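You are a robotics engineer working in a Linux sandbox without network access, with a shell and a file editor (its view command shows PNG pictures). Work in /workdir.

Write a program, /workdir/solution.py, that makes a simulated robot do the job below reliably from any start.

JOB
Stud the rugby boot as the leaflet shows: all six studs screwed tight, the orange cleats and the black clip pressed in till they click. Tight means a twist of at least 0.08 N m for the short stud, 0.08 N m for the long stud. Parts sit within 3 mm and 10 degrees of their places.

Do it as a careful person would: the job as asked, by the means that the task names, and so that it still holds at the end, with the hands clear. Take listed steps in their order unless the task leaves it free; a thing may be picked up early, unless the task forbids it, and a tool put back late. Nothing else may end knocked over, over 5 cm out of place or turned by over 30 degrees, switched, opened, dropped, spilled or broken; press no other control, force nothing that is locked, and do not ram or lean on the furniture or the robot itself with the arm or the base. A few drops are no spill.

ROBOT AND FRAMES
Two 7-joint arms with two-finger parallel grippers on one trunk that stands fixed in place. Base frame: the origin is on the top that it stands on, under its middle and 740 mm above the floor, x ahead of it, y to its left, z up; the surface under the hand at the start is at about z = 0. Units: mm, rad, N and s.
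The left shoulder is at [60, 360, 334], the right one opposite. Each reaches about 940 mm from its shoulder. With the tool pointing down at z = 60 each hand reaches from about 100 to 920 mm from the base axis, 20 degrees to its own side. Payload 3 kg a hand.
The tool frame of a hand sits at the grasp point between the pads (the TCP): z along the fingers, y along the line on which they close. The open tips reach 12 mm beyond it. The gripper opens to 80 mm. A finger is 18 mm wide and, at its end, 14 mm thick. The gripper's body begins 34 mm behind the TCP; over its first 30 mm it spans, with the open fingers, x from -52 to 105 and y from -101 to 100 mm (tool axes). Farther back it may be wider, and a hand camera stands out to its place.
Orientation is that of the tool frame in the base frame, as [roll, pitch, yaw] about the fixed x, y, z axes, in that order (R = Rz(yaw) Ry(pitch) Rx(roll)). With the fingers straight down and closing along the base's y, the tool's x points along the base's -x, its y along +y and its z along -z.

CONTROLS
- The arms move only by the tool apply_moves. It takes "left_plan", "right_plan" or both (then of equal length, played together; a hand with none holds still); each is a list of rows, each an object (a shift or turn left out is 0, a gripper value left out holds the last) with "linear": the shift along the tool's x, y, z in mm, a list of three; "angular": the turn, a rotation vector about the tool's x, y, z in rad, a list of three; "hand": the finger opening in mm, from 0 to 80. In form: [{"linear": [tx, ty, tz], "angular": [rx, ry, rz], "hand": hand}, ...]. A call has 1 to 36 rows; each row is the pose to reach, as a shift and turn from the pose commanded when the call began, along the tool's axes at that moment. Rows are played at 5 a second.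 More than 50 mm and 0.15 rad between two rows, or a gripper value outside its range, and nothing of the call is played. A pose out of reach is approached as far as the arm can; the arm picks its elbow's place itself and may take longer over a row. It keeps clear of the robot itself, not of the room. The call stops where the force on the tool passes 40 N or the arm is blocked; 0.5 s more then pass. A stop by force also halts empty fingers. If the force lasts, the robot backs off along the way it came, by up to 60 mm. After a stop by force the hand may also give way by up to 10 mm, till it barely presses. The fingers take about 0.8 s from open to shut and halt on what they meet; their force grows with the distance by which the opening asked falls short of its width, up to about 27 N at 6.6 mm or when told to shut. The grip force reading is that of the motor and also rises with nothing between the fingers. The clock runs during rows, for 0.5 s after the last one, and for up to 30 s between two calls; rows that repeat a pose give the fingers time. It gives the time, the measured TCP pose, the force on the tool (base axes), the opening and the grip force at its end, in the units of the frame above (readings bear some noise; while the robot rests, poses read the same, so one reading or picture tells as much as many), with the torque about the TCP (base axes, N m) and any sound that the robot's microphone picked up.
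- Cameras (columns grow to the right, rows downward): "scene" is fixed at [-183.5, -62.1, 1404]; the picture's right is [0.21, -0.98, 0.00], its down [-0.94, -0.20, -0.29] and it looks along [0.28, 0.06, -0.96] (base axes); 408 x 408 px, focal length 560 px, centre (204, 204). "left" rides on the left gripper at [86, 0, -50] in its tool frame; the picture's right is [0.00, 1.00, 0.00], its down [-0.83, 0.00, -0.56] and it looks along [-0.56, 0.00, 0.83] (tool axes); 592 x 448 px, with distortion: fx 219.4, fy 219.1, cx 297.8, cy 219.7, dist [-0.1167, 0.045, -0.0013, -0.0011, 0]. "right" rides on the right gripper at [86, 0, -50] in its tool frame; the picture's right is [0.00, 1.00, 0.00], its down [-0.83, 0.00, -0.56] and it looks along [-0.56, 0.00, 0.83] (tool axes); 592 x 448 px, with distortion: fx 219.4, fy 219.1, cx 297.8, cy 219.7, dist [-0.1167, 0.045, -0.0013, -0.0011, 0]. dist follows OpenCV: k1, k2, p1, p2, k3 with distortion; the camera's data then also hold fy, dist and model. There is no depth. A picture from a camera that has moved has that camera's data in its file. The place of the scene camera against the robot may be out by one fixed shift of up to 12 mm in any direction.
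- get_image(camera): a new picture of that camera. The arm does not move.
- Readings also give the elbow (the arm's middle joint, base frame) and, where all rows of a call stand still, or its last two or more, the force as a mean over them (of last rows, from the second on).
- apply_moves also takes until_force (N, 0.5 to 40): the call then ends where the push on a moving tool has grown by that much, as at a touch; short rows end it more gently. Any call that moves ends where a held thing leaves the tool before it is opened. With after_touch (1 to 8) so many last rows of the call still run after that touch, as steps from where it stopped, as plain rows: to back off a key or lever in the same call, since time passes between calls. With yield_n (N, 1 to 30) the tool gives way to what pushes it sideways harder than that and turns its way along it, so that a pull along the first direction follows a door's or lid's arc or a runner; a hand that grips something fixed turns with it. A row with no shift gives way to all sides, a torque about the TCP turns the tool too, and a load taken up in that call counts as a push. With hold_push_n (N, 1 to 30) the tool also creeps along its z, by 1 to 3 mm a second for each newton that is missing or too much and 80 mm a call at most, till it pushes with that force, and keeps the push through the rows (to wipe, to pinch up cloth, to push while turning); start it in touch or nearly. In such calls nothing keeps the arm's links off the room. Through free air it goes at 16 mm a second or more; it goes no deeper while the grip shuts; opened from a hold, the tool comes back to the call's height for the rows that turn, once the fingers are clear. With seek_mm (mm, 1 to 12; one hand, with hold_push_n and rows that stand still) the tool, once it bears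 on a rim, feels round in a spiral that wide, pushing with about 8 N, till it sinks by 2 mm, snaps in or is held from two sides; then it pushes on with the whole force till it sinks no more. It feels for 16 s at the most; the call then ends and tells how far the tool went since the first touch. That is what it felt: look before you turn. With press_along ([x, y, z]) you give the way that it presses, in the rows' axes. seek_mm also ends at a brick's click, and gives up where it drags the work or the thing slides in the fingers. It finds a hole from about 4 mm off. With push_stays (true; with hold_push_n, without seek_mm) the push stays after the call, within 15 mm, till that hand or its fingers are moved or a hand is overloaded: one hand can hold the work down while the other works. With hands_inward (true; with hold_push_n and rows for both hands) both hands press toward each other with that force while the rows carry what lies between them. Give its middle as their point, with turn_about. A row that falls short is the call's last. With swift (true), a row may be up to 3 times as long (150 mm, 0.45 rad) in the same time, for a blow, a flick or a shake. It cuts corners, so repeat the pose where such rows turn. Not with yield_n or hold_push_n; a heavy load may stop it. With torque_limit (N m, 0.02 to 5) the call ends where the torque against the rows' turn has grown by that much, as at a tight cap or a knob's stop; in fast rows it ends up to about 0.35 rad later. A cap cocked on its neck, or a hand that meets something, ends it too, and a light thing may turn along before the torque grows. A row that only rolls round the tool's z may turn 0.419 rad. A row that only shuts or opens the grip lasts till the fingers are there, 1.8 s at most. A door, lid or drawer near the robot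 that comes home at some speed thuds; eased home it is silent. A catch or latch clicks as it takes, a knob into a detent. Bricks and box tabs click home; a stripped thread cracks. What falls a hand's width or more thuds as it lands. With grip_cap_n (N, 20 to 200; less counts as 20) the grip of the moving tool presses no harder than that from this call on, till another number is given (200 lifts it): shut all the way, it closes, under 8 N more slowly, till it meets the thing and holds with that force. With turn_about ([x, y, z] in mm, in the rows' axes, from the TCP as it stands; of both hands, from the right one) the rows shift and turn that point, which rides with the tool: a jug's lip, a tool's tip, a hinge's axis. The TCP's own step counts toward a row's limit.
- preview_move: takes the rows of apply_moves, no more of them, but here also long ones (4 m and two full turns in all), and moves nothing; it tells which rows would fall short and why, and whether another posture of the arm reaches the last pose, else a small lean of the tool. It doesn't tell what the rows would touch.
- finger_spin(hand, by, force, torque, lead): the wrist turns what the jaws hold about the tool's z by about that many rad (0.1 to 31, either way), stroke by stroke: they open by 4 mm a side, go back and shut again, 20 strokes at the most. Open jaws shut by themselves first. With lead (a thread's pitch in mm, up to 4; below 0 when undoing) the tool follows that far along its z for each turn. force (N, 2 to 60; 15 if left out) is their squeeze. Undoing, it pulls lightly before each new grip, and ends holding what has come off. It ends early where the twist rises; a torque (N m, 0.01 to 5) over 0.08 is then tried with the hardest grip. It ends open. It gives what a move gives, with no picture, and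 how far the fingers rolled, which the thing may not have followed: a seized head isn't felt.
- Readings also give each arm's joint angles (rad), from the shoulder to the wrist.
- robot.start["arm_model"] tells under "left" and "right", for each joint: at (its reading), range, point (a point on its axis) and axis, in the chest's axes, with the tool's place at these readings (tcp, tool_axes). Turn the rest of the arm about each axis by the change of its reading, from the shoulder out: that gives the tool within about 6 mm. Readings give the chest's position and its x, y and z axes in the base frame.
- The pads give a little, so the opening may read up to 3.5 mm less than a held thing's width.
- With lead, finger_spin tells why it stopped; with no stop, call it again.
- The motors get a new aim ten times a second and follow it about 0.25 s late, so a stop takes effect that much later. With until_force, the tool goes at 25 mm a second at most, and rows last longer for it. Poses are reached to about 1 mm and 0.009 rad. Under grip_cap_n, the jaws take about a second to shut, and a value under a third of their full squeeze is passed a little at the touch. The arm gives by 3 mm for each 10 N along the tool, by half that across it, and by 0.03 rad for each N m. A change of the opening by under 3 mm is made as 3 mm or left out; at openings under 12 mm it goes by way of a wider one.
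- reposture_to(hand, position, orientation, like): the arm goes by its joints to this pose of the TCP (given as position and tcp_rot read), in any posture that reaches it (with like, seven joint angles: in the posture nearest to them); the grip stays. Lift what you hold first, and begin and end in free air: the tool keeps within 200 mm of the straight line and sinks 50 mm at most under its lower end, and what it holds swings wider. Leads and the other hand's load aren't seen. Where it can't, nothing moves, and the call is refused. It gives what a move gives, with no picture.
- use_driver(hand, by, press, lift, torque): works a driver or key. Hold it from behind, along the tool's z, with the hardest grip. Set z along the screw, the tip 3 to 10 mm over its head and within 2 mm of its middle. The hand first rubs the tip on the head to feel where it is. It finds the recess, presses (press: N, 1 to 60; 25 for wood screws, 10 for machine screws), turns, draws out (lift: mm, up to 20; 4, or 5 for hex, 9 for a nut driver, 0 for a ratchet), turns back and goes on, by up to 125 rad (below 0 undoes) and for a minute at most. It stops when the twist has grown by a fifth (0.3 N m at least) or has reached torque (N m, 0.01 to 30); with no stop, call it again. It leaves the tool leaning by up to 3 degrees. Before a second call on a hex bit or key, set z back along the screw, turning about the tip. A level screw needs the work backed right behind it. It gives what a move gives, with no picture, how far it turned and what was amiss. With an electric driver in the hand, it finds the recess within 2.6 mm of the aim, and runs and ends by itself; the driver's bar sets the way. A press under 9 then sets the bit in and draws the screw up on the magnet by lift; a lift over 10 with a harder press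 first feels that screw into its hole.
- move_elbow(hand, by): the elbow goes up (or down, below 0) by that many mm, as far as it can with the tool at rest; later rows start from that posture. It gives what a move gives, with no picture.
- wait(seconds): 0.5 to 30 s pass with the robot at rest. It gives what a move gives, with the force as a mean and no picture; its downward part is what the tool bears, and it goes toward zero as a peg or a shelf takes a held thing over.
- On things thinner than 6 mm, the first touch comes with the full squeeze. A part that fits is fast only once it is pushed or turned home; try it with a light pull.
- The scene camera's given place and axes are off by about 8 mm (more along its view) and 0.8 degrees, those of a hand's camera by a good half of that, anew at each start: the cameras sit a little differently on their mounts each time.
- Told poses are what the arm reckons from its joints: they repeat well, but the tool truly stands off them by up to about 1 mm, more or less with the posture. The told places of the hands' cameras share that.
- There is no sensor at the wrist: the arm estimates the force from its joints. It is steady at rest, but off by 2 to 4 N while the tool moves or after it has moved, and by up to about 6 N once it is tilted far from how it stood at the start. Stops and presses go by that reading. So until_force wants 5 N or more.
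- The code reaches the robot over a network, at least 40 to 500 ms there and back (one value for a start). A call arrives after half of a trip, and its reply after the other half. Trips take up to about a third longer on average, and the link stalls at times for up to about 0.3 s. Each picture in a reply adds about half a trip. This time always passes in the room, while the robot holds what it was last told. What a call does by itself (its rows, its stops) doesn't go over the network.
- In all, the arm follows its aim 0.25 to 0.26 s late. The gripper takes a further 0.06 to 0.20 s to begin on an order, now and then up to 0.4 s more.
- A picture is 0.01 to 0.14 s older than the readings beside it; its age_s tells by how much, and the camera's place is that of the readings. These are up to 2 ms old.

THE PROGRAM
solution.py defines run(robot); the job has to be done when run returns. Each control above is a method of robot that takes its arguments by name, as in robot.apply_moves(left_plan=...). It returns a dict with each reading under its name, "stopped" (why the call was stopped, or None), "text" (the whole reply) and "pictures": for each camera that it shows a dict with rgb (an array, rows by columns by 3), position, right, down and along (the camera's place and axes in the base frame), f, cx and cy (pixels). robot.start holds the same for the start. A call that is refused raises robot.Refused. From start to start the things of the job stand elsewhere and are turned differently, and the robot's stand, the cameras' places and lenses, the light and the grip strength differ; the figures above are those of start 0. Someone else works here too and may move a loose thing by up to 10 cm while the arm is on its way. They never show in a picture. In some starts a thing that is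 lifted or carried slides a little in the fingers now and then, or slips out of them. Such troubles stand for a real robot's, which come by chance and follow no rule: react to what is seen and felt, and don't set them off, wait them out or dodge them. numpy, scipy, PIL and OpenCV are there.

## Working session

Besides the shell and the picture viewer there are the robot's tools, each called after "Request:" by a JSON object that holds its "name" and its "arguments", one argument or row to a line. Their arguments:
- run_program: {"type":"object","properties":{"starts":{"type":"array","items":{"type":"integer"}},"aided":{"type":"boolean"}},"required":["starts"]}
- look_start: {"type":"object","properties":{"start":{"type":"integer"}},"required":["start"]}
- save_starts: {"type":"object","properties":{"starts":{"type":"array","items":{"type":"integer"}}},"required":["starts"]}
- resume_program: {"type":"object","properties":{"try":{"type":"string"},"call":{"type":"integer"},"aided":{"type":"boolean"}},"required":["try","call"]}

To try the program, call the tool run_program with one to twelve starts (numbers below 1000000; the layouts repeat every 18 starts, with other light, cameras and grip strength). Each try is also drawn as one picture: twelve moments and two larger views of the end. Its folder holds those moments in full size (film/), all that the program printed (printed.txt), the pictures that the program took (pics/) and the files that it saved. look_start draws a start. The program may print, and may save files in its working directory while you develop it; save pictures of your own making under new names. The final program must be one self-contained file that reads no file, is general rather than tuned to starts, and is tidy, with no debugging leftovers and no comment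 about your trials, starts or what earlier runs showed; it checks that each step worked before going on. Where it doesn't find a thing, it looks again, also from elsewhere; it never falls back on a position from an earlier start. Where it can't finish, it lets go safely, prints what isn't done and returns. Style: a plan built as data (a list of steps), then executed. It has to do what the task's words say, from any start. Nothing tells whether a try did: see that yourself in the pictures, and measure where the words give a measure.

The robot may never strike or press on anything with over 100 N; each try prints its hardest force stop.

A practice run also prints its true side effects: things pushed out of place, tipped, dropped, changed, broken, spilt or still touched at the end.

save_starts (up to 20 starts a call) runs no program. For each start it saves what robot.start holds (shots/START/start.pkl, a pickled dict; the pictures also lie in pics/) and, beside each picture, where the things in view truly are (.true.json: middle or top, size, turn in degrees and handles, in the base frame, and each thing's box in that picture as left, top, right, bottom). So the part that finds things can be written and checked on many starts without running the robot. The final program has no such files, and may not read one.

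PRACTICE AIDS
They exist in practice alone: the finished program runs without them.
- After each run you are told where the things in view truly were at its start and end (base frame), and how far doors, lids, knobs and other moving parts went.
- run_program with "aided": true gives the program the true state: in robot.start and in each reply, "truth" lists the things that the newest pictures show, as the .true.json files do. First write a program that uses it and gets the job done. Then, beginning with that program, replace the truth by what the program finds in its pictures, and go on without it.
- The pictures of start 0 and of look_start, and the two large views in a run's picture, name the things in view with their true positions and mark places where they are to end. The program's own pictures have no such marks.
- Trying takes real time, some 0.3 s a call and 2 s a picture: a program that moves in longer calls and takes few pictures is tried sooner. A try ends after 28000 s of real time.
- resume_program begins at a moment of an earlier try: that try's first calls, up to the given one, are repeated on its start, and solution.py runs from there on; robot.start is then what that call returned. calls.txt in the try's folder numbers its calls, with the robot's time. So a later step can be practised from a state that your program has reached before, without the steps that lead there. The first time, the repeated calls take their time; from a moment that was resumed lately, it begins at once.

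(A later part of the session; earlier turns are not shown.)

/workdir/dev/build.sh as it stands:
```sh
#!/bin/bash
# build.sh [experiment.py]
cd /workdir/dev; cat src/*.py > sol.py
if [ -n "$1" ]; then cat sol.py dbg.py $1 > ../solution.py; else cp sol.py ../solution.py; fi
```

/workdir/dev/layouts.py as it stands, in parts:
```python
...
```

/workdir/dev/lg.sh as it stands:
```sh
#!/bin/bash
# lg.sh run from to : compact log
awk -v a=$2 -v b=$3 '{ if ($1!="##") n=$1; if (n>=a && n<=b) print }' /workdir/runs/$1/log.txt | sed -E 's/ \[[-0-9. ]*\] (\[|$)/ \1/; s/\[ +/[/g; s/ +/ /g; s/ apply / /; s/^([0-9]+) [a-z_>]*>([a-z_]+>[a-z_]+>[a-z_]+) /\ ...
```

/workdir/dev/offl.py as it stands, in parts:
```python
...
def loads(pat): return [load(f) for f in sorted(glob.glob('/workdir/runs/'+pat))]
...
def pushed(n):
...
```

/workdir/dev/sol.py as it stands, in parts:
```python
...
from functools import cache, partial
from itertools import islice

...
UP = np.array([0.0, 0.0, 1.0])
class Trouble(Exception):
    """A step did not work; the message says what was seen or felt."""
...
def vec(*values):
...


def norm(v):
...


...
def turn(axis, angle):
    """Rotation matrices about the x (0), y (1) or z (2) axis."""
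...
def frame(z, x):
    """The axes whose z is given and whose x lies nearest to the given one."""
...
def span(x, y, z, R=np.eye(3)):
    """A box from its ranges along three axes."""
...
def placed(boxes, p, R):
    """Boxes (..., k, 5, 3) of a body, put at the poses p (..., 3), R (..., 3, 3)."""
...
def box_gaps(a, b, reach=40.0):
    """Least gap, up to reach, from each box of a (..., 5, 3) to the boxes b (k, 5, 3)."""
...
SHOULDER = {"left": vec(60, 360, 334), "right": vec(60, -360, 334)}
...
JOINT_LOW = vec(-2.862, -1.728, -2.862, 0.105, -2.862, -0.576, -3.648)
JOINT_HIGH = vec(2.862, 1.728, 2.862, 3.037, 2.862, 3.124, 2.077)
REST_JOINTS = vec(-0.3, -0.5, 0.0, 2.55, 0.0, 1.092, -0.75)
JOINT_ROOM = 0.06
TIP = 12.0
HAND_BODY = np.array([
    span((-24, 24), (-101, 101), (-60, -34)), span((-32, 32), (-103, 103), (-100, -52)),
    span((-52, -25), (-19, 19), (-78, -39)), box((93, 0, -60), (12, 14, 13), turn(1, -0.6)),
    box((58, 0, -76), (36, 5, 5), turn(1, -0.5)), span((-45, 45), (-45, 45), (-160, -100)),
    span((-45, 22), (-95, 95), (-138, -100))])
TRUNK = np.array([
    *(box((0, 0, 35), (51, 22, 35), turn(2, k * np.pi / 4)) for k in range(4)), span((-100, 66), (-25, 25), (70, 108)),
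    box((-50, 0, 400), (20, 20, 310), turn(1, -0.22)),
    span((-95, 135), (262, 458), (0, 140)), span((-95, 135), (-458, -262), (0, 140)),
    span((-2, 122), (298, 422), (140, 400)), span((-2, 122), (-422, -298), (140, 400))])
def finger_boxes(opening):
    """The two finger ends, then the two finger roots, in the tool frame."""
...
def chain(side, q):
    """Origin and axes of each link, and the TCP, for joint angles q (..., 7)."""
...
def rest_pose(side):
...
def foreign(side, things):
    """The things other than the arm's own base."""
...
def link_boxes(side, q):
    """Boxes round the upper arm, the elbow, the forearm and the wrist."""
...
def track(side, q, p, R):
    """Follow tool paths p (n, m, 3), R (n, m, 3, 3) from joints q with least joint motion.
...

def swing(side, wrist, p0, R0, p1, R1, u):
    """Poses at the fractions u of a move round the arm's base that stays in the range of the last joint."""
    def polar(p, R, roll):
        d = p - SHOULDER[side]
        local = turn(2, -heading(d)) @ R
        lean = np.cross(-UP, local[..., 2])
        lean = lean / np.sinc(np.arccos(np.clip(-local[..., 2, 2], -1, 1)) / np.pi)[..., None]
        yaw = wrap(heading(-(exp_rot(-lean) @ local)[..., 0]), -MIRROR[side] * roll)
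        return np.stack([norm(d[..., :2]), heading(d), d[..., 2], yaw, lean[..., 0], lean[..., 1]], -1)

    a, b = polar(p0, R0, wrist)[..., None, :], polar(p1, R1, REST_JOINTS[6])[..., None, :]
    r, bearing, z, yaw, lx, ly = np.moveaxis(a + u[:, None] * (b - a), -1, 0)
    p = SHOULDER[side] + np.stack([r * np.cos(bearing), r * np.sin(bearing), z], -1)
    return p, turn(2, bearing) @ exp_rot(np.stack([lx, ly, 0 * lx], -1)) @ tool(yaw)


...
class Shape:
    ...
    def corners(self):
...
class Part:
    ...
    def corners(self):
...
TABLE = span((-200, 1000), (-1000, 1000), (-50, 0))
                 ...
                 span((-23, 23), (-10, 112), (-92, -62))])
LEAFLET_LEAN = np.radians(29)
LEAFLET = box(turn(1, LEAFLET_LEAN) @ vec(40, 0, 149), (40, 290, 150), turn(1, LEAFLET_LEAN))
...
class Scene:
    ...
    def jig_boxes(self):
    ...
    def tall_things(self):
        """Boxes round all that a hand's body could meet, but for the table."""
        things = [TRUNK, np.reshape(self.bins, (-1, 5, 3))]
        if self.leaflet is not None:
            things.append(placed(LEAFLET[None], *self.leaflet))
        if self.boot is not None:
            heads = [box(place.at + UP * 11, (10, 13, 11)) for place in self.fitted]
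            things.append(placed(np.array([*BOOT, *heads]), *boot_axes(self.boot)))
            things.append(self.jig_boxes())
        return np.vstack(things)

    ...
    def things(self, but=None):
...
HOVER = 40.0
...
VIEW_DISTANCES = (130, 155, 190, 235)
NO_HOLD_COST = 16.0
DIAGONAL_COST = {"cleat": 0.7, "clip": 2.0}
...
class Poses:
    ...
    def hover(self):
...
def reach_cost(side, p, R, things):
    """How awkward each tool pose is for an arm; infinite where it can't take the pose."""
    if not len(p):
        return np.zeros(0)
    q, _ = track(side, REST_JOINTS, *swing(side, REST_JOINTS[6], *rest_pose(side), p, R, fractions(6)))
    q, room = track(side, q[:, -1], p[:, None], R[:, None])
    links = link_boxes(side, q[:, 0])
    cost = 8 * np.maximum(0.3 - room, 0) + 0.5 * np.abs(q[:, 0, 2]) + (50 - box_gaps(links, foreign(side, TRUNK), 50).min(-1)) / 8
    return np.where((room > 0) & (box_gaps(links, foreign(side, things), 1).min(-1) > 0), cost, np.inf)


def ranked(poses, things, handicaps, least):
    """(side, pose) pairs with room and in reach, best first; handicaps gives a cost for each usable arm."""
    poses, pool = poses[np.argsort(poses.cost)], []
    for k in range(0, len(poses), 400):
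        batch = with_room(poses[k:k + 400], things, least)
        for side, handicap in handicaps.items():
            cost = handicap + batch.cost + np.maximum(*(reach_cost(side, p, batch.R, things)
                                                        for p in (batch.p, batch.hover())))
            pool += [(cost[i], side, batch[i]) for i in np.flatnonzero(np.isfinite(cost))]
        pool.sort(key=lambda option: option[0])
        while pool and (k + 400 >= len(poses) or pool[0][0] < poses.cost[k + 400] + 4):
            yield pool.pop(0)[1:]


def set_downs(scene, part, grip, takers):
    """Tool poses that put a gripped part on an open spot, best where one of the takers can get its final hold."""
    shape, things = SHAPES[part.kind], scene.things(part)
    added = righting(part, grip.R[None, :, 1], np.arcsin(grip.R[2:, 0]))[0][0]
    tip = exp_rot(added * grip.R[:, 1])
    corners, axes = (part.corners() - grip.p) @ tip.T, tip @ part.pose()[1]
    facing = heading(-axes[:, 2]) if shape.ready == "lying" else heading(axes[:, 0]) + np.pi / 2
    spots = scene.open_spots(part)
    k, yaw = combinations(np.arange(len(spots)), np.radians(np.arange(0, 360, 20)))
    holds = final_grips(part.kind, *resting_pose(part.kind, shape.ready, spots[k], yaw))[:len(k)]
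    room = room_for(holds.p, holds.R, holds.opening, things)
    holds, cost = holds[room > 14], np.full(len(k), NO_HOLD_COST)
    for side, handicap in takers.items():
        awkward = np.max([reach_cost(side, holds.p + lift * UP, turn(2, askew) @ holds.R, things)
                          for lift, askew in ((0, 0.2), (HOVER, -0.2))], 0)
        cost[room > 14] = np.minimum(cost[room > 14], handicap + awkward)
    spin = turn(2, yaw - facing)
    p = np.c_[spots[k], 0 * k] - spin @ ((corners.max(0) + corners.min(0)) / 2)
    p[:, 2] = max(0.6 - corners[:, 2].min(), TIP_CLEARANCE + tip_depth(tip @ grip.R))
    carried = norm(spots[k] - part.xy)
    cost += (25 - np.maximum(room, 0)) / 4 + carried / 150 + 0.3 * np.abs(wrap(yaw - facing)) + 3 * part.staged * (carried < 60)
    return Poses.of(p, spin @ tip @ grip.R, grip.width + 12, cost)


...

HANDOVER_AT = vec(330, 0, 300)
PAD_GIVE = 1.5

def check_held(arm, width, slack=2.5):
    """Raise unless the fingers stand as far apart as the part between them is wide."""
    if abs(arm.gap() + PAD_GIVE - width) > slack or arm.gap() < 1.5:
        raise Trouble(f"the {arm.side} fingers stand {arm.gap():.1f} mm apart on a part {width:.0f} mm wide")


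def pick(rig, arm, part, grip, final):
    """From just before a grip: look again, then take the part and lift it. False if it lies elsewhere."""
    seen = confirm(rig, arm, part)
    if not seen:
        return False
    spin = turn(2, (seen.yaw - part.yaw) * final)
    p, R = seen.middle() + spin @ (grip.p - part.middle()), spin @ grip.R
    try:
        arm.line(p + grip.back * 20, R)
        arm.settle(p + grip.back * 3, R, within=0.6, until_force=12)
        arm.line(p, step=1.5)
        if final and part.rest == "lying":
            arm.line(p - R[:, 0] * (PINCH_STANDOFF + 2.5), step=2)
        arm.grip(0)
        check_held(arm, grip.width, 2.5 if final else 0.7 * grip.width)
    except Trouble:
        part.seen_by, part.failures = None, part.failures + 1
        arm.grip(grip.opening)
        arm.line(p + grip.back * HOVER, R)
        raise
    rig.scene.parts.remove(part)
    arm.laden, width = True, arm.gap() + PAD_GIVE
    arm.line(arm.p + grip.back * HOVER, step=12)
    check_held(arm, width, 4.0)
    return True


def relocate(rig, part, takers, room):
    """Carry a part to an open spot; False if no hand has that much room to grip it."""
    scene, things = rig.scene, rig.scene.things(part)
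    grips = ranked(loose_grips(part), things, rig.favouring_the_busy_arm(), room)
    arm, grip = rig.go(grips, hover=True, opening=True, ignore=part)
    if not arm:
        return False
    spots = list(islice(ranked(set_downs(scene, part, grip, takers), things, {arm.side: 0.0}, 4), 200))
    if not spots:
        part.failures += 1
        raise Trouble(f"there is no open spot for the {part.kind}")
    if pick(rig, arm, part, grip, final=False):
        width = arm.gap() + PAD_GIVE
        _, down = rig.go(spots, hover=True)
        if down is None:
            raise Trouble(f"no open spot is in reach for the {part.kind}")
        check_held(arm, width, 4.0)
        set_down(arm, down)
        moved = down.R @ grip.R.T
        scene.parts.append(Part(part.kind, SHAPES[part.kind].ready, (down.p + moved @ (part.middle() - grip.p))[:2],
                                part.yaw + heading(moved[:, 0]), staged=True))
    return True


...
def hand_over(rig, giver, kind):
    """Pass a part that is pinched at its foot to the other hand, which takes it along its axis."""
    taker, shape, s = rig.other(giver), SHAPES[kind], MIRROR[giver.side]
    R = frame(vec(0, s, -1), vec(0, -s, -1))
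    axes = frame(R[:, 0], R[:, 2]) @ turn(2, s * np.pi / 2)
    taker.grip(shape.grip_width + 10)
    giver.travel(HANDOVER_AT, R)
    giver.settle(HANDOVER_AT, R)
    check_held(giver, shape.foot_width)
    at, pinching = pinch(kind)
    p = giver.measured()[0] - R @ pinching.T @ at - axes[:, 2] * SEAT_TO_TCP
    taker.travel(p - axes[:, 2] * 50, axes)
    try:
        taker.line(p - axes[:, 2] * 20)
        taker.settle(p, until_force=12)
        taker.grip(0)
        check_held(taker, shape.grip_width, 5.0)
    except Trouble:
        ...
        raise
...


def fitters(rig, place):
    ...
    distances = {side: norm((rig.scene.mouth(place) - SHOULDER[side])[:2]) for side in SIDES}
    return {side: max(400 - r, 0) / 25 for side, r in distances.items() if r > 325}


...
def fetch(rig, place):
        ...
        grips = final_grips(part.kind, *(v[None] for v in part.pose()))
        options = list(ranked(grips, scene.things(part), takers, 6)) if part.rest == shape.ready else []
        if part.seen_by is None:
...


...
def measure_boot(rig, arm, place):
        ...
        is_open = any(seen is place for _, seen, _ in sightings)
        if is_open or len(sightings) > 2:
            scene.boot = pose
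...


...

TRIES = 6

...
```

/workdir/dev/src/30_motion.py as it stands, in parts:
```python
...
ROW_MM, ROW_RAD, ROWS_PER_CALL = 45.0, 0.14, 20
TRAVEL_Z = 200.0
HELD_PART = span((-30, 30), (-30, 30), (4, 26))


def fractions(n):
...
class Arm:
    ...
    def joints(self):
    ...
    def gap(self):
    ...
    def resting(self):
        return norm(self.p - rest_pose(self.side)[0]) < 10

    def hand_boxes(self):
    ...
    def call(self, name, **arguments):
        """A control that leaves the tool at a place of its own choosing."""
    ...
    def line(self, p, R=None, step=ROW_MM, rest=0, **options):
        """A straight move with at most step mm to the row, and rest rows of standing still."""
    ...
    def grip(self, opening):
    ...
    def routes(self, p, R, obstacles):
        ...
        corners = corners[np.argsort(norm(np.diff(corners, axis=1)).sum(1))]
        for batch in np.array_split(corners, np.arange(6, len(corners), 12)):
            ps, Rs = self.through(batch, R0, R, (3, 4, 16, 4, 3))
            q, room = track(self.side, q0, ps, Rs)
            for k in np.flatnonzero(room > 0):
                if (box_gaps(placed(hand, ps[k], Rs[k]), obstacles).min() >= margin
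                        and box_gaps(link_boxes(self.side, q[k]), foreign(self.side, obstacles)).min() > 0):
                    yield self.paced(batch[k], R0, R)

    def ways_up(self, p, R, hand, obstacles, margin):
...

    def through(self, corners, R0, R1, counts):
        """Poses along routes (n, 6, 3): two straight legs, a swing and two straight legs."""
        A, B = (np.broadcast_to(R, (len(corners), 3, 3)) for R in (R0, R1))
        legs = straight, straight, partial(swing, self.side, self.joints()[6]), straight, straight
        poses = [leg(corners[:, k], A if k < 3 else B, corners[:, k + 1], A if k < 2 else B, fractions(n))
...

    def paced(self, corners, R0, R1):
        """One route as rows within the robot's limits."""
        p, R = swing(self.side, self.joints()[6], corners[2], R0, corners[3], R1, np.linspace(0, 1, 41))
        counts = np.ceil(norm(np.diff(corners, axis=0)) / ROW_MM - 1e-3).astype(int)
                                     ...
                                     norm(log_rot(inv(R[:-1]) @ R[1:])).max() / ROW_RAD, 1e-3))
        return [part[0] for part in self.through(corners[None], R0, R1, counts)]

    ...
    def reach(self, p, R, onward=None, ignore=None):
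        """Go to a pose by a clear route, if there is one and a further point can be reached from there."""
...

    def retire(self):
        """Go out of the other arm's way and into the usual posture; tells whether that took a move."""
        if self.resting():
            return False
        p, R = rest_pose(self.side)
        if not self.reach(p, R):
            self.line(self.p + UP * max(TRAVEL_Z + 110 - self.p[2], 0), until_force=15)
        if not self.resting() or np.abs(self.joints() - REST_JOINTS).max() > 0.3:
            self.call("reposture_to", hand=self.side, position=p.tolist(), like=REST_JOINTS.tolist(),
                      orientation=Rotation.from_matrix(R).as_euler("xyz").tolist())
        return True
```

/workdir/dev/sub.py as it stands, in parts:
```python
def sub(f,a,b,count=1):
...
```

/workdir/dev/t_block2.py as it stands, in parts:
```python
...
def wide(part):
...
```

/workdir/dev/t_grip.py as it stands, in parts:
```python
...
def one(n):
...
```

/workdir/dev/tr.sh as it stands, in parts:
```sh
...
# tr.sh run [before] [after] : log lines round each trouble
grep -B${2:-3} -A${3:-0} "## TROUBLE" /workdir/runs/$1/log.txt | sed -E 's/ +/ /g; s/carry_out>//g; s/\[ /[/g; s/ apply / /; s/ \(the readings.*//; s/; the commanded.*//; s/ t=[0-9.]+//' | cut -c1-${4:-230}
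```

```bash
cd /workdir/dev; grep -n "stopped in row" /workdir/runs/032_start*/log.txt | grep -v "as much as was asked\|held thing left" | sed -E 's/ +/ /g; s/carry_out>//g; s#/workdir/runs/##; s/log.txt:[0-9]+://' | cut -c1-300; ./lg.sh 032_start43 366 384 250
```

```text
032_start36/297 apply go>use>retire>reach left p=[561.3 3.9 295.9] gap=32.2 F=[ 0. -1.7 0.4] t=793.5 [ 0.25 0.23 0.46 1.91 -0.42 1.02 -1.83] ['stopped in row 2 (left hand): the force on the tool passed its limit at 40 N (the readings are from ']
032_start36/## TROUBLE the left hand stopped 491 mm short on its way (stopped in row 2 (left hand): the force on the tool passed its limit at 40 N (the readings are from after the stop); the commanded pose is now the measured one)
032_start36/299 apply go>use>retire>reach left p=[562.3 11.9 296.7] gap=32.2 F=[-2.4 -2.2 0. ] t=795.4 [ 0.24 0.22 0.45 1.92 -0.41 1.01 -1.8 ] ['stopped in row 2 (left hand): the force on the tool passed its limit at 40 N (the readings are from ']
032_start36/## TROUBLE the left hand stopped 483 mm short on its way (stopped in row 2 (left hand): the force on the tool passed its limit at 40 N (the readings are from after the stop); the commanded pose is now the measured one)
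032_start36/301 apply go>use>retire>reach left p=[568. 53.1 299.8] gap=32.2 F=[-0.3 -0.5 -0.9] t=797.5 [ 0.2 0.15 0.42 1.99 -0.37 0.99 -1.72] ['stopped in row 3 (left hand): the force on the tool passed its limit at 40 N (the readings are from ']
032_start36/## TROUBLE the left hand stopped 445 mm short on its way (stopped in row 3 (left hand): the force on the tool passed its limit at 40 N (the readings are from after the stop); the commanded pose is now the measured one)
032_start36/303 apply go>use>retire>reach left p=[571.4 114.9 304.1] gap=32.2 F=[ 0.6 -2.5 1.4] t=799.8 [ 0.14 0.07 0.36 2.08 -0.29 0.97 -1.63] ['stopped in row 4 (left hand): the force on the tool passed its limit at 40 N (the readings are from ']
032_start36/## TROUBLE the left hand stopped 388 mm short on its way (stopped in row 4 (left hand): the force on the tool passed its limit at 40 N (the readings are from after the stop); the commanded pose is now the measured one)
032_start36/305 apply go>use>retire>reach left p=[569.1 126.1 305.2] gap=32.2 F=[-1.6 -0.9 0.3] t=801.7 [ 0.13 0.04 0.36 2.11 -0.28 0.96 -1.61] ['stopped in row 2 (left hand): the force on the tool passed its limit at 40 N (the readings are from ']
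032_start36/## TROUBLE the left hand stopped 377 mm short on its way (stopped in row 2 (left hand): the force on the tool passed its limit at 40 N (the readings are from after the stop); the commanded pose is now the measured one)
032_start36/307 apply clear_hands>retire>reach left p=[567.5 132.4 304.7] gap=32.2 F=[-2.1 0. 0.6] t=803.3 [ 0.13 0.03 0.35 2.12 -0.27 0.95 -1.59] ['stopped in row 2 (left hand): the force on the tool passed its limit at 40 N (the readings are from ']
032_start36/## TROUBLE the left hand stopped 370 mm short on its way (stopped in row 2 (left hand): the force on the tool passed its limit at 40 N (the readings are from after the stop); the commanded pose is now the measured one)
032_start36/309 apply clear_hands>retire>reach left p=[565.6 143. 306.5] gap=32.2 F=[-1.8 -2. 1.4] t=804.9 [ 0.12 0.01 0.34 2.14 -0.25 0.96 -1.59] ['stopped in row 2 (left hand): the force on the tool passed its limit at 40 N (the readings are from ']
032_start36/## TROUBLE the left hand stopped 360 mm short on its way (stopped in row 2 (left hand): the force on the tool passed its limit at 40 N (the readings are from after the stop); the commanded pose is now the measured one)
032_start36/311 apply clear_hands>retire>reach left p=[562.5 157.9 308.3] gap=32.2 F=[-1.3 1.2 -0.2] t=806.6 [ 0.11 -0.02 0.33 2.17 -0.24 0.95 -1.54] ['stopped in row 2 (left hand): the force on the tool passed its limit at 40 N (the readings are from ']
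032_start36/## TROUBLE the left hand stopped 345 mm short on its way (stopped in row 2 (left hand): the force on the tool passed its limit at 40 N (the readings are from after the stop); the commanded pose is now the measured one)
032_start36/313 apply clear_hands>retire>reach left p=[561.5 164. 308.2] gap=32.2 F=[-0.4 -0.6 -1.4] t=808.2 [ 0.1 -0.03 0.32 2.19 -0.23 0.94 -1.54] ['stopped in row 2 (left hand): the force on the tool passed its limit at 40 N (the readings are from ']
032_start36/## TROUBLE the left hand stopped 339 mm short on its way (stopped in row 2 (left hand): the force on the tool passed its limit at 40 N (the readings are from after the stop); the commanded pose is now the measured one)
032_start36/315 apply clear_hands>retire>reach left p=[559.8 169. 308.2] gap=32.2 F=[ 0.5 -1.3 -0.1] t=809.7 [ 0.1 -0.04 0.32 2.2 -0.23 0.94 -1.52] ['stopped in row 2 (left hand): the force on the tool passed its limit at 40 N (the readings are from ']
032_start36/## TROUBLE the left hand stopped 333 mm short on its way (stopped in row 2 (left hand): the force on the tool passed its limit at 40 N (the readings are from after the stop); the commanded pose is now the measured one)
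032_start36/317 apply clear_hands>retire>reach left p=[558.5 178.1 309.4] gap=32.2 F=[-0.2 -0.9 0.3] t=811.4 [ 0.09 -0.05 0.31 2.2 -0.21 0.95 -1.5 ] ['stopped in row 2 (left hand): the force on the tool passed its limit at 40 N (the readings are from ']
032_start36/## TROUBLE the left hand stopped 324 mm short on its way (stopped in row 2 (left hand): the force on the tool passed its limit at 40 N (the readings are from after the stop); the commanded pose is now the measured one)
032_start43/375 apply free_up>relocate>go>reach right p=[201.9 6.3 110.5] gap=16.5 F=[ 0.9 2.1 -0.1] t=823.5 [ 0.08 0.33 1.03 2.48 -0.19 0.9 -2.68] ['stopped in row 19 (right hand): the force on the tool passed its limit at 40 N (the readings are fro']
032_start43/## TROUBLE the right hand stopped 52 mm short on its way (stopped in row 19 (right hand): the force on the tool passed its limit at 40 N (the readings are from after the stop); the commanded pose is now the measured one)
032_start49/807 apply press_in>insert>snap_in>line right p=[334.3 109.2 132.2] gap=11.4 F=[ 1.3 -0.4 3.4] t=2037.6 [ 1.06 0.3 -0.01 2.25 0.01 0.59 -0.49] ['stopped in row 2 (right hand): the force on the tool passed its limit at 40 N (the readings are from']
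032_start51/843 apply fetch>inspect>go>reach right p=[ 542.6 -395. 324.1] gap=79.7 F=[ 0.8 -1.4 -1.9] t=1954.5 [-1.48 0.4 1.75 2.13 -0.88 1.56 -0.48] ['head pan, tilt: [-0.084, 1.07]', 'hardest press of base, trunk or arm so far: 72 N', 'stopped in row 3 (right hand): the force on the tool passed it
032_start51/## TROUBLE the right hand stopped 623 mm short on its way (stopped in row 3 (right hand): the force on the tool passed its limit at 40 N (the readings are from after the stop); the commanded pose is now the measured one)
032_start51/1199 apply fetch>inspect>go>reach left p=[486.5 339.1 281.3] gap=79.7 F=[ 1.9 -1.4 -0.7] t=2602.0 [-1.41 0.25 1.6 2.16 -0.37 1.54 -0.34] ['the left wrist leant on something, up to 64 N', 'head pan, tilt: [-0.084, 1.07]', 'hardest press of base, trunk or arm so far: 141 N', 'stopped in ro
032_start51/## TROUBLE the left hand stopped 712 mm short on its way (stopped in row 4 (left hand): the arm was blocked (hand on something outside); the commanded pose is now the measured one)
366 confirm>look>line R p=[230.7 344.4 57.5] gap=30.4 F=[0.3 1.8 1. ] t=811.8 
## match 1 short stud lying [231. 344.1] y159 f0 s1.79 l1.79 true lying d[1. 0.1] dy-0
368 relocate>pick>line R p=[231.3 344.8 38.1] gap=30.4 F=[-0.5 2.1 -0.1] t=813.2 
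369 pick>settle>line R p=[231.4 344.8 21.1] gap=30.4 F=[0.1 1.7 0.9] t=814.5 
370 pick>settle>line R p=[231.4 344.7 20.7] gap=30.4 F=[0.1 1.6 0.9] t=815.2 
371 relocate>pick>line R p=[231.4 344.5 17.4] gap=30.4 F=[0.8 1.6 0.8] t=816.2 
372 pick>grip>line R p=[231.5 344.6 17.4] gap=16.5 F=[0.8 1.7 0.8] t=817.4 
373 relocate>pick>line R p=[231.4 344.4 57.7] gap=16.5 F=[-0.5 1.5 -1.2] t=818.8 
375 relocate>go>reach R p=[201.9 6.3 110.5] gap=16.5 F=[0.9 2.1 -0.1] t=823.5 ['stopped in row 19 (right hand): the force on the tool passed its limit at 40 N (the readings are fro']
## TROUBLE the R hand stopped 52 mm short on its way (stopped in row 19 (right hand): the force on the tool passed its limit at 40 N (the readings are from after the stop); the commanded pose is now the measured one)
377 let_go>go>reach R p=[200.6 0.8 55.6] gap=16.5 F=[0.7 1. 0.2] t=825.0 
378 let_go>set_down>line R p=[200. 0.7 27.1] gap=16.5 F=[0.5 -0.1 0.8] t=825.8 
379 let_go>set_down>line R p=[199.7 1.1 18.9] gap=16.5 F=[1. 0.5 0.9] t=827.5 ['stopped in row 6 (right hand): the force on the tool changed by as much as was asked; the commanded ']
380 set_down>grip>line R p=[200. 0. 18.9] gap=29.4 F=[0.4 0.9 0.2] t=828.5 
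381 let_go>set_down>line R p=[200.9 -0.7 54.5] gap=29.4 F=[-0.8 1. -0.9] t=829.7 
382 look_from>grip>line R p=[200.8 -0.5 54.5] gap=80.0 F=[-0.6 0.9 0.5] t=831.1 
384 sweep>look_from>reach R p=[348.8 -39. 254.5] gap=80.0 F=[-0.9 0.7 -0.9] t=835.9 
```

```bash
cd /workdir/dev; ./lg.sh 032_start49 796 824 230; cat > t1.py <<'E'
exec(open('offl.py').read())
S=pushed(7); q=vec(0.08,0.33,1.03,2.48,-0.19,0.9,-2.68)
at,R=chain('right',q); print(at[6],R[6],at[3],at[4],S.boot)
hb=placed(np.vstack([finger_boxes(16.5),HAND_BODY]),at[6],R[6]); th=np.array([TABLE,*S.things()])
for k,b in enumerate([*hb,*link_boxes('right',q)]):
    g=np.array([box_gaps(b,t[None],200) for t in th]); j=g.argmin(); print(k,b[3],g[j],th[j][3],th[j][4])
E
python t1.py
```

```text
796 insert>settle>line R p=[335.1 109.6 142.8] gap=11.4 F=[1.5 1.8 -0.1] t=2024.0 
797 insert>settle>line R p=[334.7 108.6 143.7] gap=11.4 F=[1.2 1.5 0.4] t=2024.9 
798 snap_in>bear_down>line R p=[334.8 108.8 138. ] gap=11.4 F=[1.6 2. 2.2] t=2026.8 
799 snap_in>bear_down>line R p=[334.8 108.9 136.3] gap=11.4 F=[1.2 1.8 2.2] t=2028.1 
800 snap_in>bear_down>line R p=[334.9 109.2 134.9] gap=11.4 F=[1. 1.3 1.9] t=2029.4 
801 snap_in>bear_down>line R p=[334.9 109.2 134.4] gap=11.4 F=[1.5 1.1 2.9] t=2030.7 
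802 insert>snap_in>line R p=[334.9 109.2 134.1] gap=11.4 F=[1. 0.1 5.9] t=2031.8 
803 insert>snap_in>line R p=[335. 109.4 133.9] gap=11.4 F=[0.3 -0.6 8.2] t=2032.9 
804 insert>snap_in>line R p=[334.7 109.3 133.7] gap=11.4 F=[1.1 0.5 9.6] t=2034.0 
805 insert>snap_in>line R p=[335. 109.6 133.5] gap=11.4 F=[-0.3 -2.6 12.5] t=2035.2 
806 insert>snap_in>line R p=[334.9 109.6 133.4] gap=11.4 F=[0. -1.5 14.3] t=2036.3 
807 insert>snap_in>line R p=[334.3 109.2 132.2] gap=11.4 F=[1.3 -0.4 3.4] t=2037.6 ['stopped in row 2 (right hand): the force on the tool passed its limit at 40 N (the readings are from']
808 insert>snap_in>line R p=[334.4 109.6 144.6] gap=11.4 F=[1.4 0.2 -1.4] t=2039.1 
810 measure_boot>travel>reach R p=[336.2 154.7 189.8] gap=11.4 F=[1.8 -0.3 0.9] t=2041.2 
811 measure_boot>look>line R p=[336.4 154. 190. ] gap=11.4 F=[1.8 0. 0.6] t=2042.1 
## boot [354.99 50.68 123.11 0.05 0.02 -4.33] 2 long st [380.0, 146.0, 127.0] y-87.0 t0 [114.0, 141.0] | long st [337.0, 148.0, 127.0] y-91.0 t0 [114.0, 141.0] | short s [379.0, -24.0, 132.0] y-90.0 t0 [121.0, 143.0] | short s [38
813 insert>settle>line R p=[334.3 107.5 142.9] gap=11.4 F=[1.9 2.8 1. ] t=2043.9 
814 snap_in>bear_down>line R p=[334.2 108.6 137.2] gap=11.4 F=[0.9 3.7 3. ] t=2045.8 
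815 snap_in>bear_down>line R p=[333.9 108.4 137.2] gap=11.4 F=[1.3 4.3 3.5] t=2047.2 
816 insert>snap_in>line R p=[334.3 108.3 136.5] gap=11.4 F=[-0.1 4.2 6.2] t=2048.3 
817 insert>snap_in>line R p=[334.2 108.5 136.4] gap=11.4 F=[0.1 2.3 9.5] t=2049.4 
818 insert>snap_in>line R p=[334.3 108.7 136.3] gap=11.4 F=[-0.1 1.4 11.7] t=2050.5 
819 insert>snap_in>line R p=[334.4 108.9 136.1] gap=11.4 F=[-0.8 0.9 13.5] t=2051.6 
820 insert>snap_in>line R p=[334.4 109.2 135.1] gap=11.4 F=[-0.9 -0.2 14.6] t=2052.7 ['heard: snap']
821 press_in>leave>line R p=[334.6 109.2 135.2] gap=11.4 F=[1.6 1.7 2.2] t=2053.6 
822 leave>grip>line R p=[334.7 109.2 135.1] gap=24.4 F=[1.7 1.1 1.5] t=2055.2 
823 press_in>leave>line R p=[334.3 109.7 185.3] gap=24.4 F=[1.6 0. -0.4] t=2056.7 
[202.34   3.58 109.46] [[ 0.62  0.74 -0.28]
 [ 0.68 -0.68 -0.29]
 [-0.4  -0.01 -0.91]] [ 196.47 -278.1   619.19] [240.49 -15.69 330.29] [356. 150. 123.   0.   0.   0.]
0 [213.02  -7.59 107.03] 90.08685708146206 [253. -85.   6.] [10.26 12.    6.08]
1 [190.26  13.3  107.31] 92.94938227612803 [253. -85.   6.] [10.26 12.    6.08]
2 [225.33  -6.   128.46] 79.81964725938849 [355.   38.  104.5] [31.  12.  21.5]
3 [191.07  25.44 128.87] 88.15407054546583 [ 0.  0. 35.] [51. 22. 35.]
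4 [215.46  17.32 152.45] 59.396739154610195 [355.   38.  104.5] [31.  12.  21.5]
5 [223.56  25.8  178.97] 51.39673915461018 [355.   38.  104.5] [31.  12.  21.5]
6 [194.96  -5.35 178.52] 104.28126032113049 [-17.   0.  89.] [83. 25. 19.]
7 [276.37  84.02 126.75] 14.5965173675798 [357.  100.  103.5] [44.  50.  23.5]
8 [259.28  65.03 155.53] 32.69916117378338 [357.  100.  103.5] [44.  50.  23.5]
9 [238.64  41.59 228.36] 55.557862655676985 [357.  100.  103.5] [44.  50.  23.5]
10 [228.48  30.59 222.95] 65.74252519490908 [355.   38.  104.5] [31.  12.  21.5]
11 [ 124.6  -354.82  523.21] -3.714502652722 [  60. -360.  270.] [ 62.  62. 130.]
12 [ 196.47 -278.1   619.19] 147.61222275892047 [  60. -360.  270.] [ 62.  62. 130.]
13 [ 240.17 -144.64  537.43] 176.6665802636202 [  60. -360.  270.] [ 62.  62. 130.]
14 [240.4  -52.68 389.71] 145.5696673552649 [355.   38.  104.5] [31.  12.  21.5]
15 [161.02 -26.83 405.68] 104.00503220134406 [-50.   0. 400.] [ 20.  20. 310.]
16 [251.26  23.85 319.83] 98.90726620131464 [357.  100.  103.5] [44.  50.  23.5]
```

```bash
cd /workdir/dev; ./lg.sh 032_start43 255 470 330 | grep "## boot\|## STEP\|^374\|^375\|## survey" | cut -c1-330; python - <<'E'
exec(open('offl.py').read())
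for v in loads('032_start43/03[689]*.pkl')[:4]:
    print(v.f[-28:],[(t['name'],t['centre'],t['yaw'],t['tilt']) for t in v.d['truth'] if t['name'] in('rugby boot','stud holder','cleat holder') or 'jig' in t['name']])
E
```

```text
## boot [357.54 152.76 123.07 0.03 -0.02 -1.56] 3 long st [380.0, 249.0, 128.0] y-85.0 t0 [114.0, 141.0] | long st [339.0, 294.0, 184.0] y-91.0 t1 [170.0, 197.0] | rugby b [357.0, 153.0, 79.0] y-91.0 t0 [31.0, 127.0]
## boot [340.99 153.01 123.1 0.06 -0.02 -20.17] 2 long st [380.0, 243.0, 129.0] y-96.0 t1 [115.0, 142.0] | long st [339.0, 252.0, 128.0] y-97.0 t1 [114.0, 141.0] | rugby b [341.0, 153.0, 78.0] y-101.0 t1 [29.0, 128.0]
## STEP screw in short stud 1
## survey [('cleat', array([254., -86.])), ('short stud', array([230., 344.])), ('short stud', array([454., 221.])), ('cleat', array([403., -208.])), ('short stud', array([392., 329.])), ('cleat', array([438., 103.])), ('short stud', array([285., 464.])), ('cleat', array([315., 224.])), ('clip', array([157., -125.])), ('short st
375 relocate>go>reach R p=[201.9 6.3 110.5] gap=16.5 F=[0.9 2.1 -0.1] t=823.5 ['stopped in row 19 (right hand): the force on the tool passed its limit at 40 N (the readings are fro']
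## survey [('cleat', array([253., -85.])), ('cleat', array([403., -207.])), ('short stud', array([392., 329.])), ('cleat', array([438., 103.])), ('short stud', array([285., 464.])), ('short stud', array([455., 221.])), ('cleat', array([315., 226.])), ('short stud', array([205., 5.])), ('clip', array([157., -125.])), ('cleat', ar
art43/0367_confirm_right.pkl [('stud holder', [366.0, 385.0, 8.0], -90.0, 0), ('rugby boot', [341.0, 153.0, 78.0], -101.0, 1)]
start43/0387_sweep_right.pkl [('cleat holder', [366.0, -90.0, 8.0], -90.0, 0), ('stud holder', [366.0, 385.0, 8.0], -90.0, 0)]
start43/0391_sweep_right.pkl [('cleat holder', [366.0, -90.0, 8.0], -90.0, 0), ('stud holder', [366.0, 385.0, 8.0], -90.0, 0), ('rugby boot', [342.0, 153.0, 78.0], -101.0, 1)]
start43/0395_sweep_right.pkl [('stud holder', [366.0, 385.0, 8.0], -90.0, 0), ('cleat holder', [366.0, -90.0, 8.0], -90.0, 0), ('rugby boot', [342.0, 153.0, 78.0], -101.0, 1)]
```

```bash
cd /workdir/dev; cat sub.py; python - <<'E'
from sub import sub
# swing with bulge
sub('20','''def swing(side, wrist, p0, R0, p1, R1, u):
    """Poses at the fractions u of a move round the arm's base that stays in the range of the last joint."""''',
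'''def swing(side, wrist, p0, R0, p1, R1, u, bulge=1.0):
    """Poses at the fractions u of a move round the arm's base that stays in the range of the last joint.

    With a bulge under 1 the tool keeps nearer to the straight line.
    """''')
sub('20','''    p = SHOULDER[side] + np.stack([r * np.cos(bearing), r * np.sin(bearing), z], -1)
    return p, turn(2, bearing)''','''    arc = SHOULDER[side] + np.stack([r * np.cos(bearing), r * np.sin(bearing), z], -1)
    chord = p0[..., None, :] + u[:, None] * (p1 - p0)[..., None, :]
    return chord + bulge * (arc - chord), turn(2, bearing)''')
sub('20','JOINT_ROOM = 0.06\n','JOINT_ROOM = 0.06\nEASY_ELBOW, CRAMPED_ELBOW = 2.72, 2.88\n')
sub('30','''        for batch in np.array_split(corners, np.arange(6, len(corners), 12)):
            ps, Rs = self.through(batch, R0, R, (3, 4, 16, 4, 3))
            q, room = track(self.side, q0, ps, Rs)
            for k in np.flatnonzero(room > 0):
                if (box_gaps(placed(hand, ps[k], Rs[k]), obstacles).min() >= margin
                        and box_gaps(link_boxes(self.side, q[k]), foreign(self.side, obstacles)).min() > 0):
                    yield self.paced(batch[k], R0, R)
''','''        for batch, bulge in product(np.array_split(corners, np.arange(6, len(corners), 12)), (1.0, 0.2)):
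            ps, Rs = self.through(batch, bulge, R0, R, (3, 4, 16, 4, 3))
            q, room = track(self.side, q0, ps, Rs)
            easy = q[..., 3].max(1) < np.maximum(q[:, -1, 3], max(q0[3], CRAMPED_ELBOW)) + 0.04
            for k in np.flatnonzero((room > 0) & easy):
                if (box_gaps(placed(hand, ps[k], Rs[k]), obstacles).min() >= margin
                        and box_gaps(link_boxes(self.side, q[k]), foreign(self.side, obstacles)).min() > 0):
                    yield self.paced(batch[k], bulge, R0, R)
''')
sub('30','def through(self, corners, R0, R1, counts):','def through(self, corners, bulge, R0, R1, counts):')
sub('30','partial(swing, self.side, self.joints()[6]), straight','partial(swing, self.side, self.joints()[6], bulge=bulge), straight')
sub('30','def paced(self, corners, R0, R1):','def paced(self, corners, bulge, R0, R1):')
sub('30','corners[3], R1, np.linspace(0, 1, 41))','corners[3], R1, np.linspace(0, 1, 41), bulge)')
sub('30','self.through(corners[None], R0, R1, counts)','self.through(corners[None], bulge, R0, R1, counts)')
sub('00','from itertools import islice','from itertools import islice, product')
s=open('src/30_motion.py').read()
i=s.index('    def retire(self):')
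s=s[:i]+'''    def retire(self):
        """Go out of the other arm's way and into the usual posture; tells whether that took a move."""
        if self.resting():
            return False
        if not self.reach(*rest_pose(self.side)):
            any(self.reach(self.p + way * length, self.R) for length in (160, 60) for way in (UP, -self.R[:, 2]))
        if not self.resting():
            for q in self.joint_route(REST_JOINTS):
                at, axes = chain(self.side, q)
                self.call("reposture_to", hand=self.side, position=at[6].tolist(), like=q.tolist(),
                          orientation=Rotation.from_matrix(axes[6]).as_euler("xyz").tolist())
        return True

    def joint_route(self, goal):
        """Postures, close to one another, that lead clear to a goal; if need be by way of a random one."""
        start, obstacles = self.joints(), self.rig.obstacles(self)
        spread = np.random.default_rng().normal(size=(150, 7)) * fractions(150)[:, None] * 0.8
        vias = np.clip([goal, *((start + goal) / 2 + spread)], JOINT_LOW + 0.15, JOINT_HIGH - 0.15)
        u = fractions(10)[:, None, None]
        paths = np.concatenate([start + u * (vias - start), vias + u * (goal - vias)])
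        at, axes = chain(self.side, paths)
        gaps = np.minimum(box_gaps(placed(self.hand_boxes(), at[6], axes[6]), obstacles).min((0, 2)),
                          box_gaps(link_boxes(self.side, paths), foreign(self.side, obstacles)).min((0, 2)))
        best = np.argmax(gaps - 4 * (norm(vias - start) + norm(goal - vias)) + 5 * (np.arange(len(vias)) == 0))
        if gaps[best] < 5:
            raise Trouble(f"the {self.side} arm has no clear way back")
        legs = (start, vias[best]), (vias[best], goal)
        return [a + u * (b - a) for a, b in legs for u in fractions(int(np.ceil(np.abs(b - a).max() / JOINT_STEP)))]
'''
s=s.replace('''        return norm(self.p - rest_pose(self.side)[0]) < 10
''','''        return norm(self.p - rest_pose(self.side)[0]) < 10 and np.abs(self.joints() - REST_JOINTS).max() < 0.3
''').replace('TRAVEL_Z = 200.0\n','TRAVEL_Z = 200.0\nJOINT_STEP = 0.8\n')
open('src/30_motion.py','w').write(s)
# wall
sub('60','LEAFLET_LEAN =','WALL = span((365, 500), (-1000, 1000), (0, 1000))\nLEAFLET_LEAN =')
sub('60','''            things.append(self.jig_boxes())
''','''            things += [self.jig_boxes(), placed(WALL[None], self.jig[:3] * vec(1, 1, 0), np.eye(3))]
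''')
# reach cost
sub('65','''    links = link_boxes(side, q[:, 0])
    cost = 8 * np.maximum(0.3 - room, 0) + 0.5 * np.abs(q[:, 0, 2]) + (50 - box_gaps(links, foreign(side, TRUNK), 50).min(-1)) / 8
''','''    links = link_boxes(side, q[:, 0])
    cost = (10 * np.maximum(0.3 - room, 0) + 30 * np.maximum(q[:, 0, 3] - EASY_ELBOW, 0) + 0.5 * np.abs(q[:, 0, 2])
            + np.maximum(norm((p - SHOULDER[side])[:, :2]) - FAR, 0) / 35
            + (50 - box_gaps(links, foreign(side, TRUNK), 50).min(-1)) / 8)
''')
sub('65','NO_HOLD_COST = 16.0','FAR = 650.0\nAWKWARD, NO_HOLD_COST = 8.0, 16.0')
sub('65','def ranked(poses, things, handicaps, least):','def ranked(poses, things, handicaps, least, most_awkward=np.inf):')
sub('65','''            cost = handicap + batch.cost + np.maximum(*(reach_cost(side, p, batch.R, things)
                                                        for p in (batch.p, batch.hover())))
            pool += [(cost[i], side, batch[i]) for i in np.flatnonzero(np.isfinite(cost))]
''','''            awkward = np.maximum(*(reach_cost(side, p, batch.R, things) for p in (batch.p, batch.hover())))
            pool += [(handicap + batch.cost[i] + awkward[i], side, batch[i]) for i in np.flatnonzero(awkward < most_awkward)]
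''')
sub('65','''        cost[room > 14] = np.minimum(cost[room > 14], handicap + awkward)''','''        cost[room > 14] = np.minimum(cost[room > 14], np.where(awkward < AWKWARD, handicap + awkward, np.inf))''')
# handle
sub('80','HANDOVER_AT = vec(330, 0, 300)','HANDOVER_AT, HANDOVER_LEAN = vec(390, 0, 250), 0.45')
sub('80','''    R = frame(vec(0, s, -1), vec(0, -s, -1))
    axes = frame(R[:, 0], R[:, 2]) @ turn(2, s * np.pi / 2)''','''    R = turn(1, HANDOVER_LEAN) @ frame(vec(0, s, -1), vec(0, -s, -1))
    axes = frame(R[:, 0], R[:, 2]) @ turn(2, -s * np.pi / 2)''')
sub('80','''def check_held(arm, width, slack=2.5):
    """Raise unless the fingers stand as far apart as the part between them is wide."""
    if abs(arm.gap() + PAD_GIVE - width) > slack or arm.gap() < 1.5:
        raise Trouble(f"the {arm.side} fingers stand {arm.gap():.1f} mm apart on a part {width:.0f} mm wide")
''','''def check_held(arm, width=None, slack=2.5):
    """Raise unless the fingers hold something, and that by the given width."""
    if arm.gap() < 1.5:
        raise Trouble(f"the {arm.side} hand is empty")
    if width and abs(arm.gap() + PAD_GIVE - width) > slack:
        raise Trouble(f"the {arm.side} fingers stand {arm.gap():.1f} mm apart on a part {width:.0f} mm wide")
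''')
sub('80','''    arm.laden, width = True, arm.gap() + PAD_GIVE
    arm.line(arm.p + grip.back * HOVER, step=12)
    check_held(arm, width, 4.0)
''','''    arm.laden = True
    arm.line(arm.p + grip.back * HOVER, step=12)
    check_held(arm)
''')
sub('80','''        width = arm.gap() + PAD_GIVE
        _, down''','''        _, down''')
sub('80','''        check_held(arm, width, 4.0)
        set_down''','''        check_held(arm)
        set_down''')
sub('80','takers, 6)) if part.rest','takers, 6, AWKWARD)) if part.rest')
sub('80','max(400 - r, 0) / 25 for side, r in distances.items() if r > 325','max(420 - r, 0) / 20 for side, r in distances.items() if r > 330')
sub('85','if is_open or len(sightings) > 2:','if is_open or len(sightings) > 1:')
sub('90','TRIES = 6','TRIES = 10')
E
./build.sh; cat > t1.py <<'E'
exec(open('offl.py').read())
S=pushed(7); print(S.boot); 
for p in S.parts: print(p.kind,p.rest,p.xy-S.boot[:2],np.degrees(p.yaw).round(),p.floor)
E
python t1.py; time python t_grip.py "range(18)"
```

```text
def sub(f,a,b,count=1):
    f=f if '.' in f else [x for x in __import__('glob').glob(f'/workdir/dev/src/{f}*')][0]
    s=open(f).read(); assert a in s,(f,a); open(f,'w').write(s.replace(a,b) if count==0 else s.replace(a,b,count))
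[356. 150. 123.   0.   0.   0.]
long stud lying [ 41. 298.] -67.0 0
long stud lying [-90.  82.] -43.0 0
short stud lying [-69. 312.] -37.0 0
short stud lying [99. 71.] 17.0 0
short stud lying [ 37. 178.] 11.0 0
short stud lying [-44. 157.] 160.0 0
cleat lying [-42.  76.] -31.0 12
cleat lying [-103. -235.] 237.0 0
cleat lying [  47. -357.] 168.0 0
cleat lying [ 82. -46.] 74.0 0
clip upright [-198. -275.] 258.0 0
0 14s 11 
    short stud lying [185. -90.] [-71. -40.] left cost 13.5+7.2 room 6.2 pitch -0.46 askew 22 spare 44 | down 21.3 | view 4.7
    cleat lying [120.  50.] [-136.  100.] right cost 8.6+2.7 room 12.8 pitch 0.70 askew -180 spare 44 | down 14.7 | view 4.4
    clip upright [  50. -191.] [-206. -141.] left cost 8.7+2.3 room 8.5 pitch 0.77 askew 165 spare 13 | down 23.3 | view 5.1
1 11s 10 
    cleat lying [ 210. -184.] [-96. -84.] left cost 9.1+1.1 room 5.8 pitch -0.14 askew -150 spare 13 | down 4.9 | view 4.7
2 20s 11 
    short stud lying [330. 101.] [-26. 151.] right cost 9.8+0.3 room 7.6 pitch 0.42 askew -150 spare 44 | down 3.2 | view 3.8
    cleat lying [284. -55.] [-72.  -5.] left cost 16.0+1.3 room 6.8 pitch 0.77 askew 67 spare 44 | down 4.1 | view 4.1
3 18s 11 
4 18s 11 
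5 28s 11 
    long stud lying [264. 409.] [-92. 259.] right cost 4.4+5.6 room 15.8 pitch 0.42 askew 83 spare 13 | down 3.9 | view 5.5
    short stud lying [356. 304.] [  0. 154.] left cost 14.1+2.6 room 4.8 pitch -0.50 askew -30 spare 7 | down 5.1 | view 4.1
6 20s 11 
    clip leaning [416. -73.] [  60. -123.] right cost 10.6+0.1 room 5.1 pitch -0.42 askew 7 spare 13 | down 3.9 | view 4.1
7 31s 11 
    cleat lying [314. 226.] [-42.  76.] right cost 42.0+5.4 room 0.5 pitch -0.66 askew 38 spare 13 | down 4.7 | view 4.5
    cleat lying [438. 104.] [ 82. -46.] left cost 10.8+0.1 room 6.2 pitch -0.28 askew 105 spare 13 | down 3.9 | view 4.3
8 14s 11 
9 13s 11 
10 19s 11 
11 17s 11 
12 19s 11 
    cleat lying [284.  26.] [-72. -24.] left cost 15.3+4.5 room 4.8 pitch 0.84 askew -97 spare 44 | down 5.9 | view 4.1
13 17s 11 
14 19s 11 
    cleat lying [299. -21.] [-57.  29.] right cost 15.4+9.5 room 8.0 pitch -0.50 askew 38 spare 13 | down 3.8 | view 8.6
15 19s 11 
    long stud lying [158.   5.] [-98.   5.] left cost 7.4+12.4 room 7.6 pitch -0.21 askew 90 spare 13 | down 13.8 | view 4.9
    short stud lying [272. 151.] [ 16. 151.] right cost 13.8+0.3 room 3.6 pitch 0.49 askew -15 spare 44 | down 7.6 | view 3.9
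    cleat lying [143. -82.] [-113.  -82.] left cost 6.5+4.0 room 9.8 pitch 0.07 askew -75 spare 13 | down 6.1 | view 4.9
16 20s 11 
    cleat lying [287. 109.] [-69.  59.] right cost 8.0+2.1 room 10.2 pitch -0.42 askew -15 spare 13 | down 4.9 | view 4.5
17 18s 11 
    short stud leaning [427. 194.] [ 71. 194.] left cost 12.6+0.1 room 11.4 pitch -0.21 askew 142 spare 13 | down 3.6 | view 3.9
    cleat lying [270. -26.] [-86. -26.] left cost 8.3+2.5 room 9.1 pitch -0.34 askew 112 spare 13 | down 4.6 | view 4.2
real	2m48.025s
user	5m13.040s
sys	0m17.073s
```

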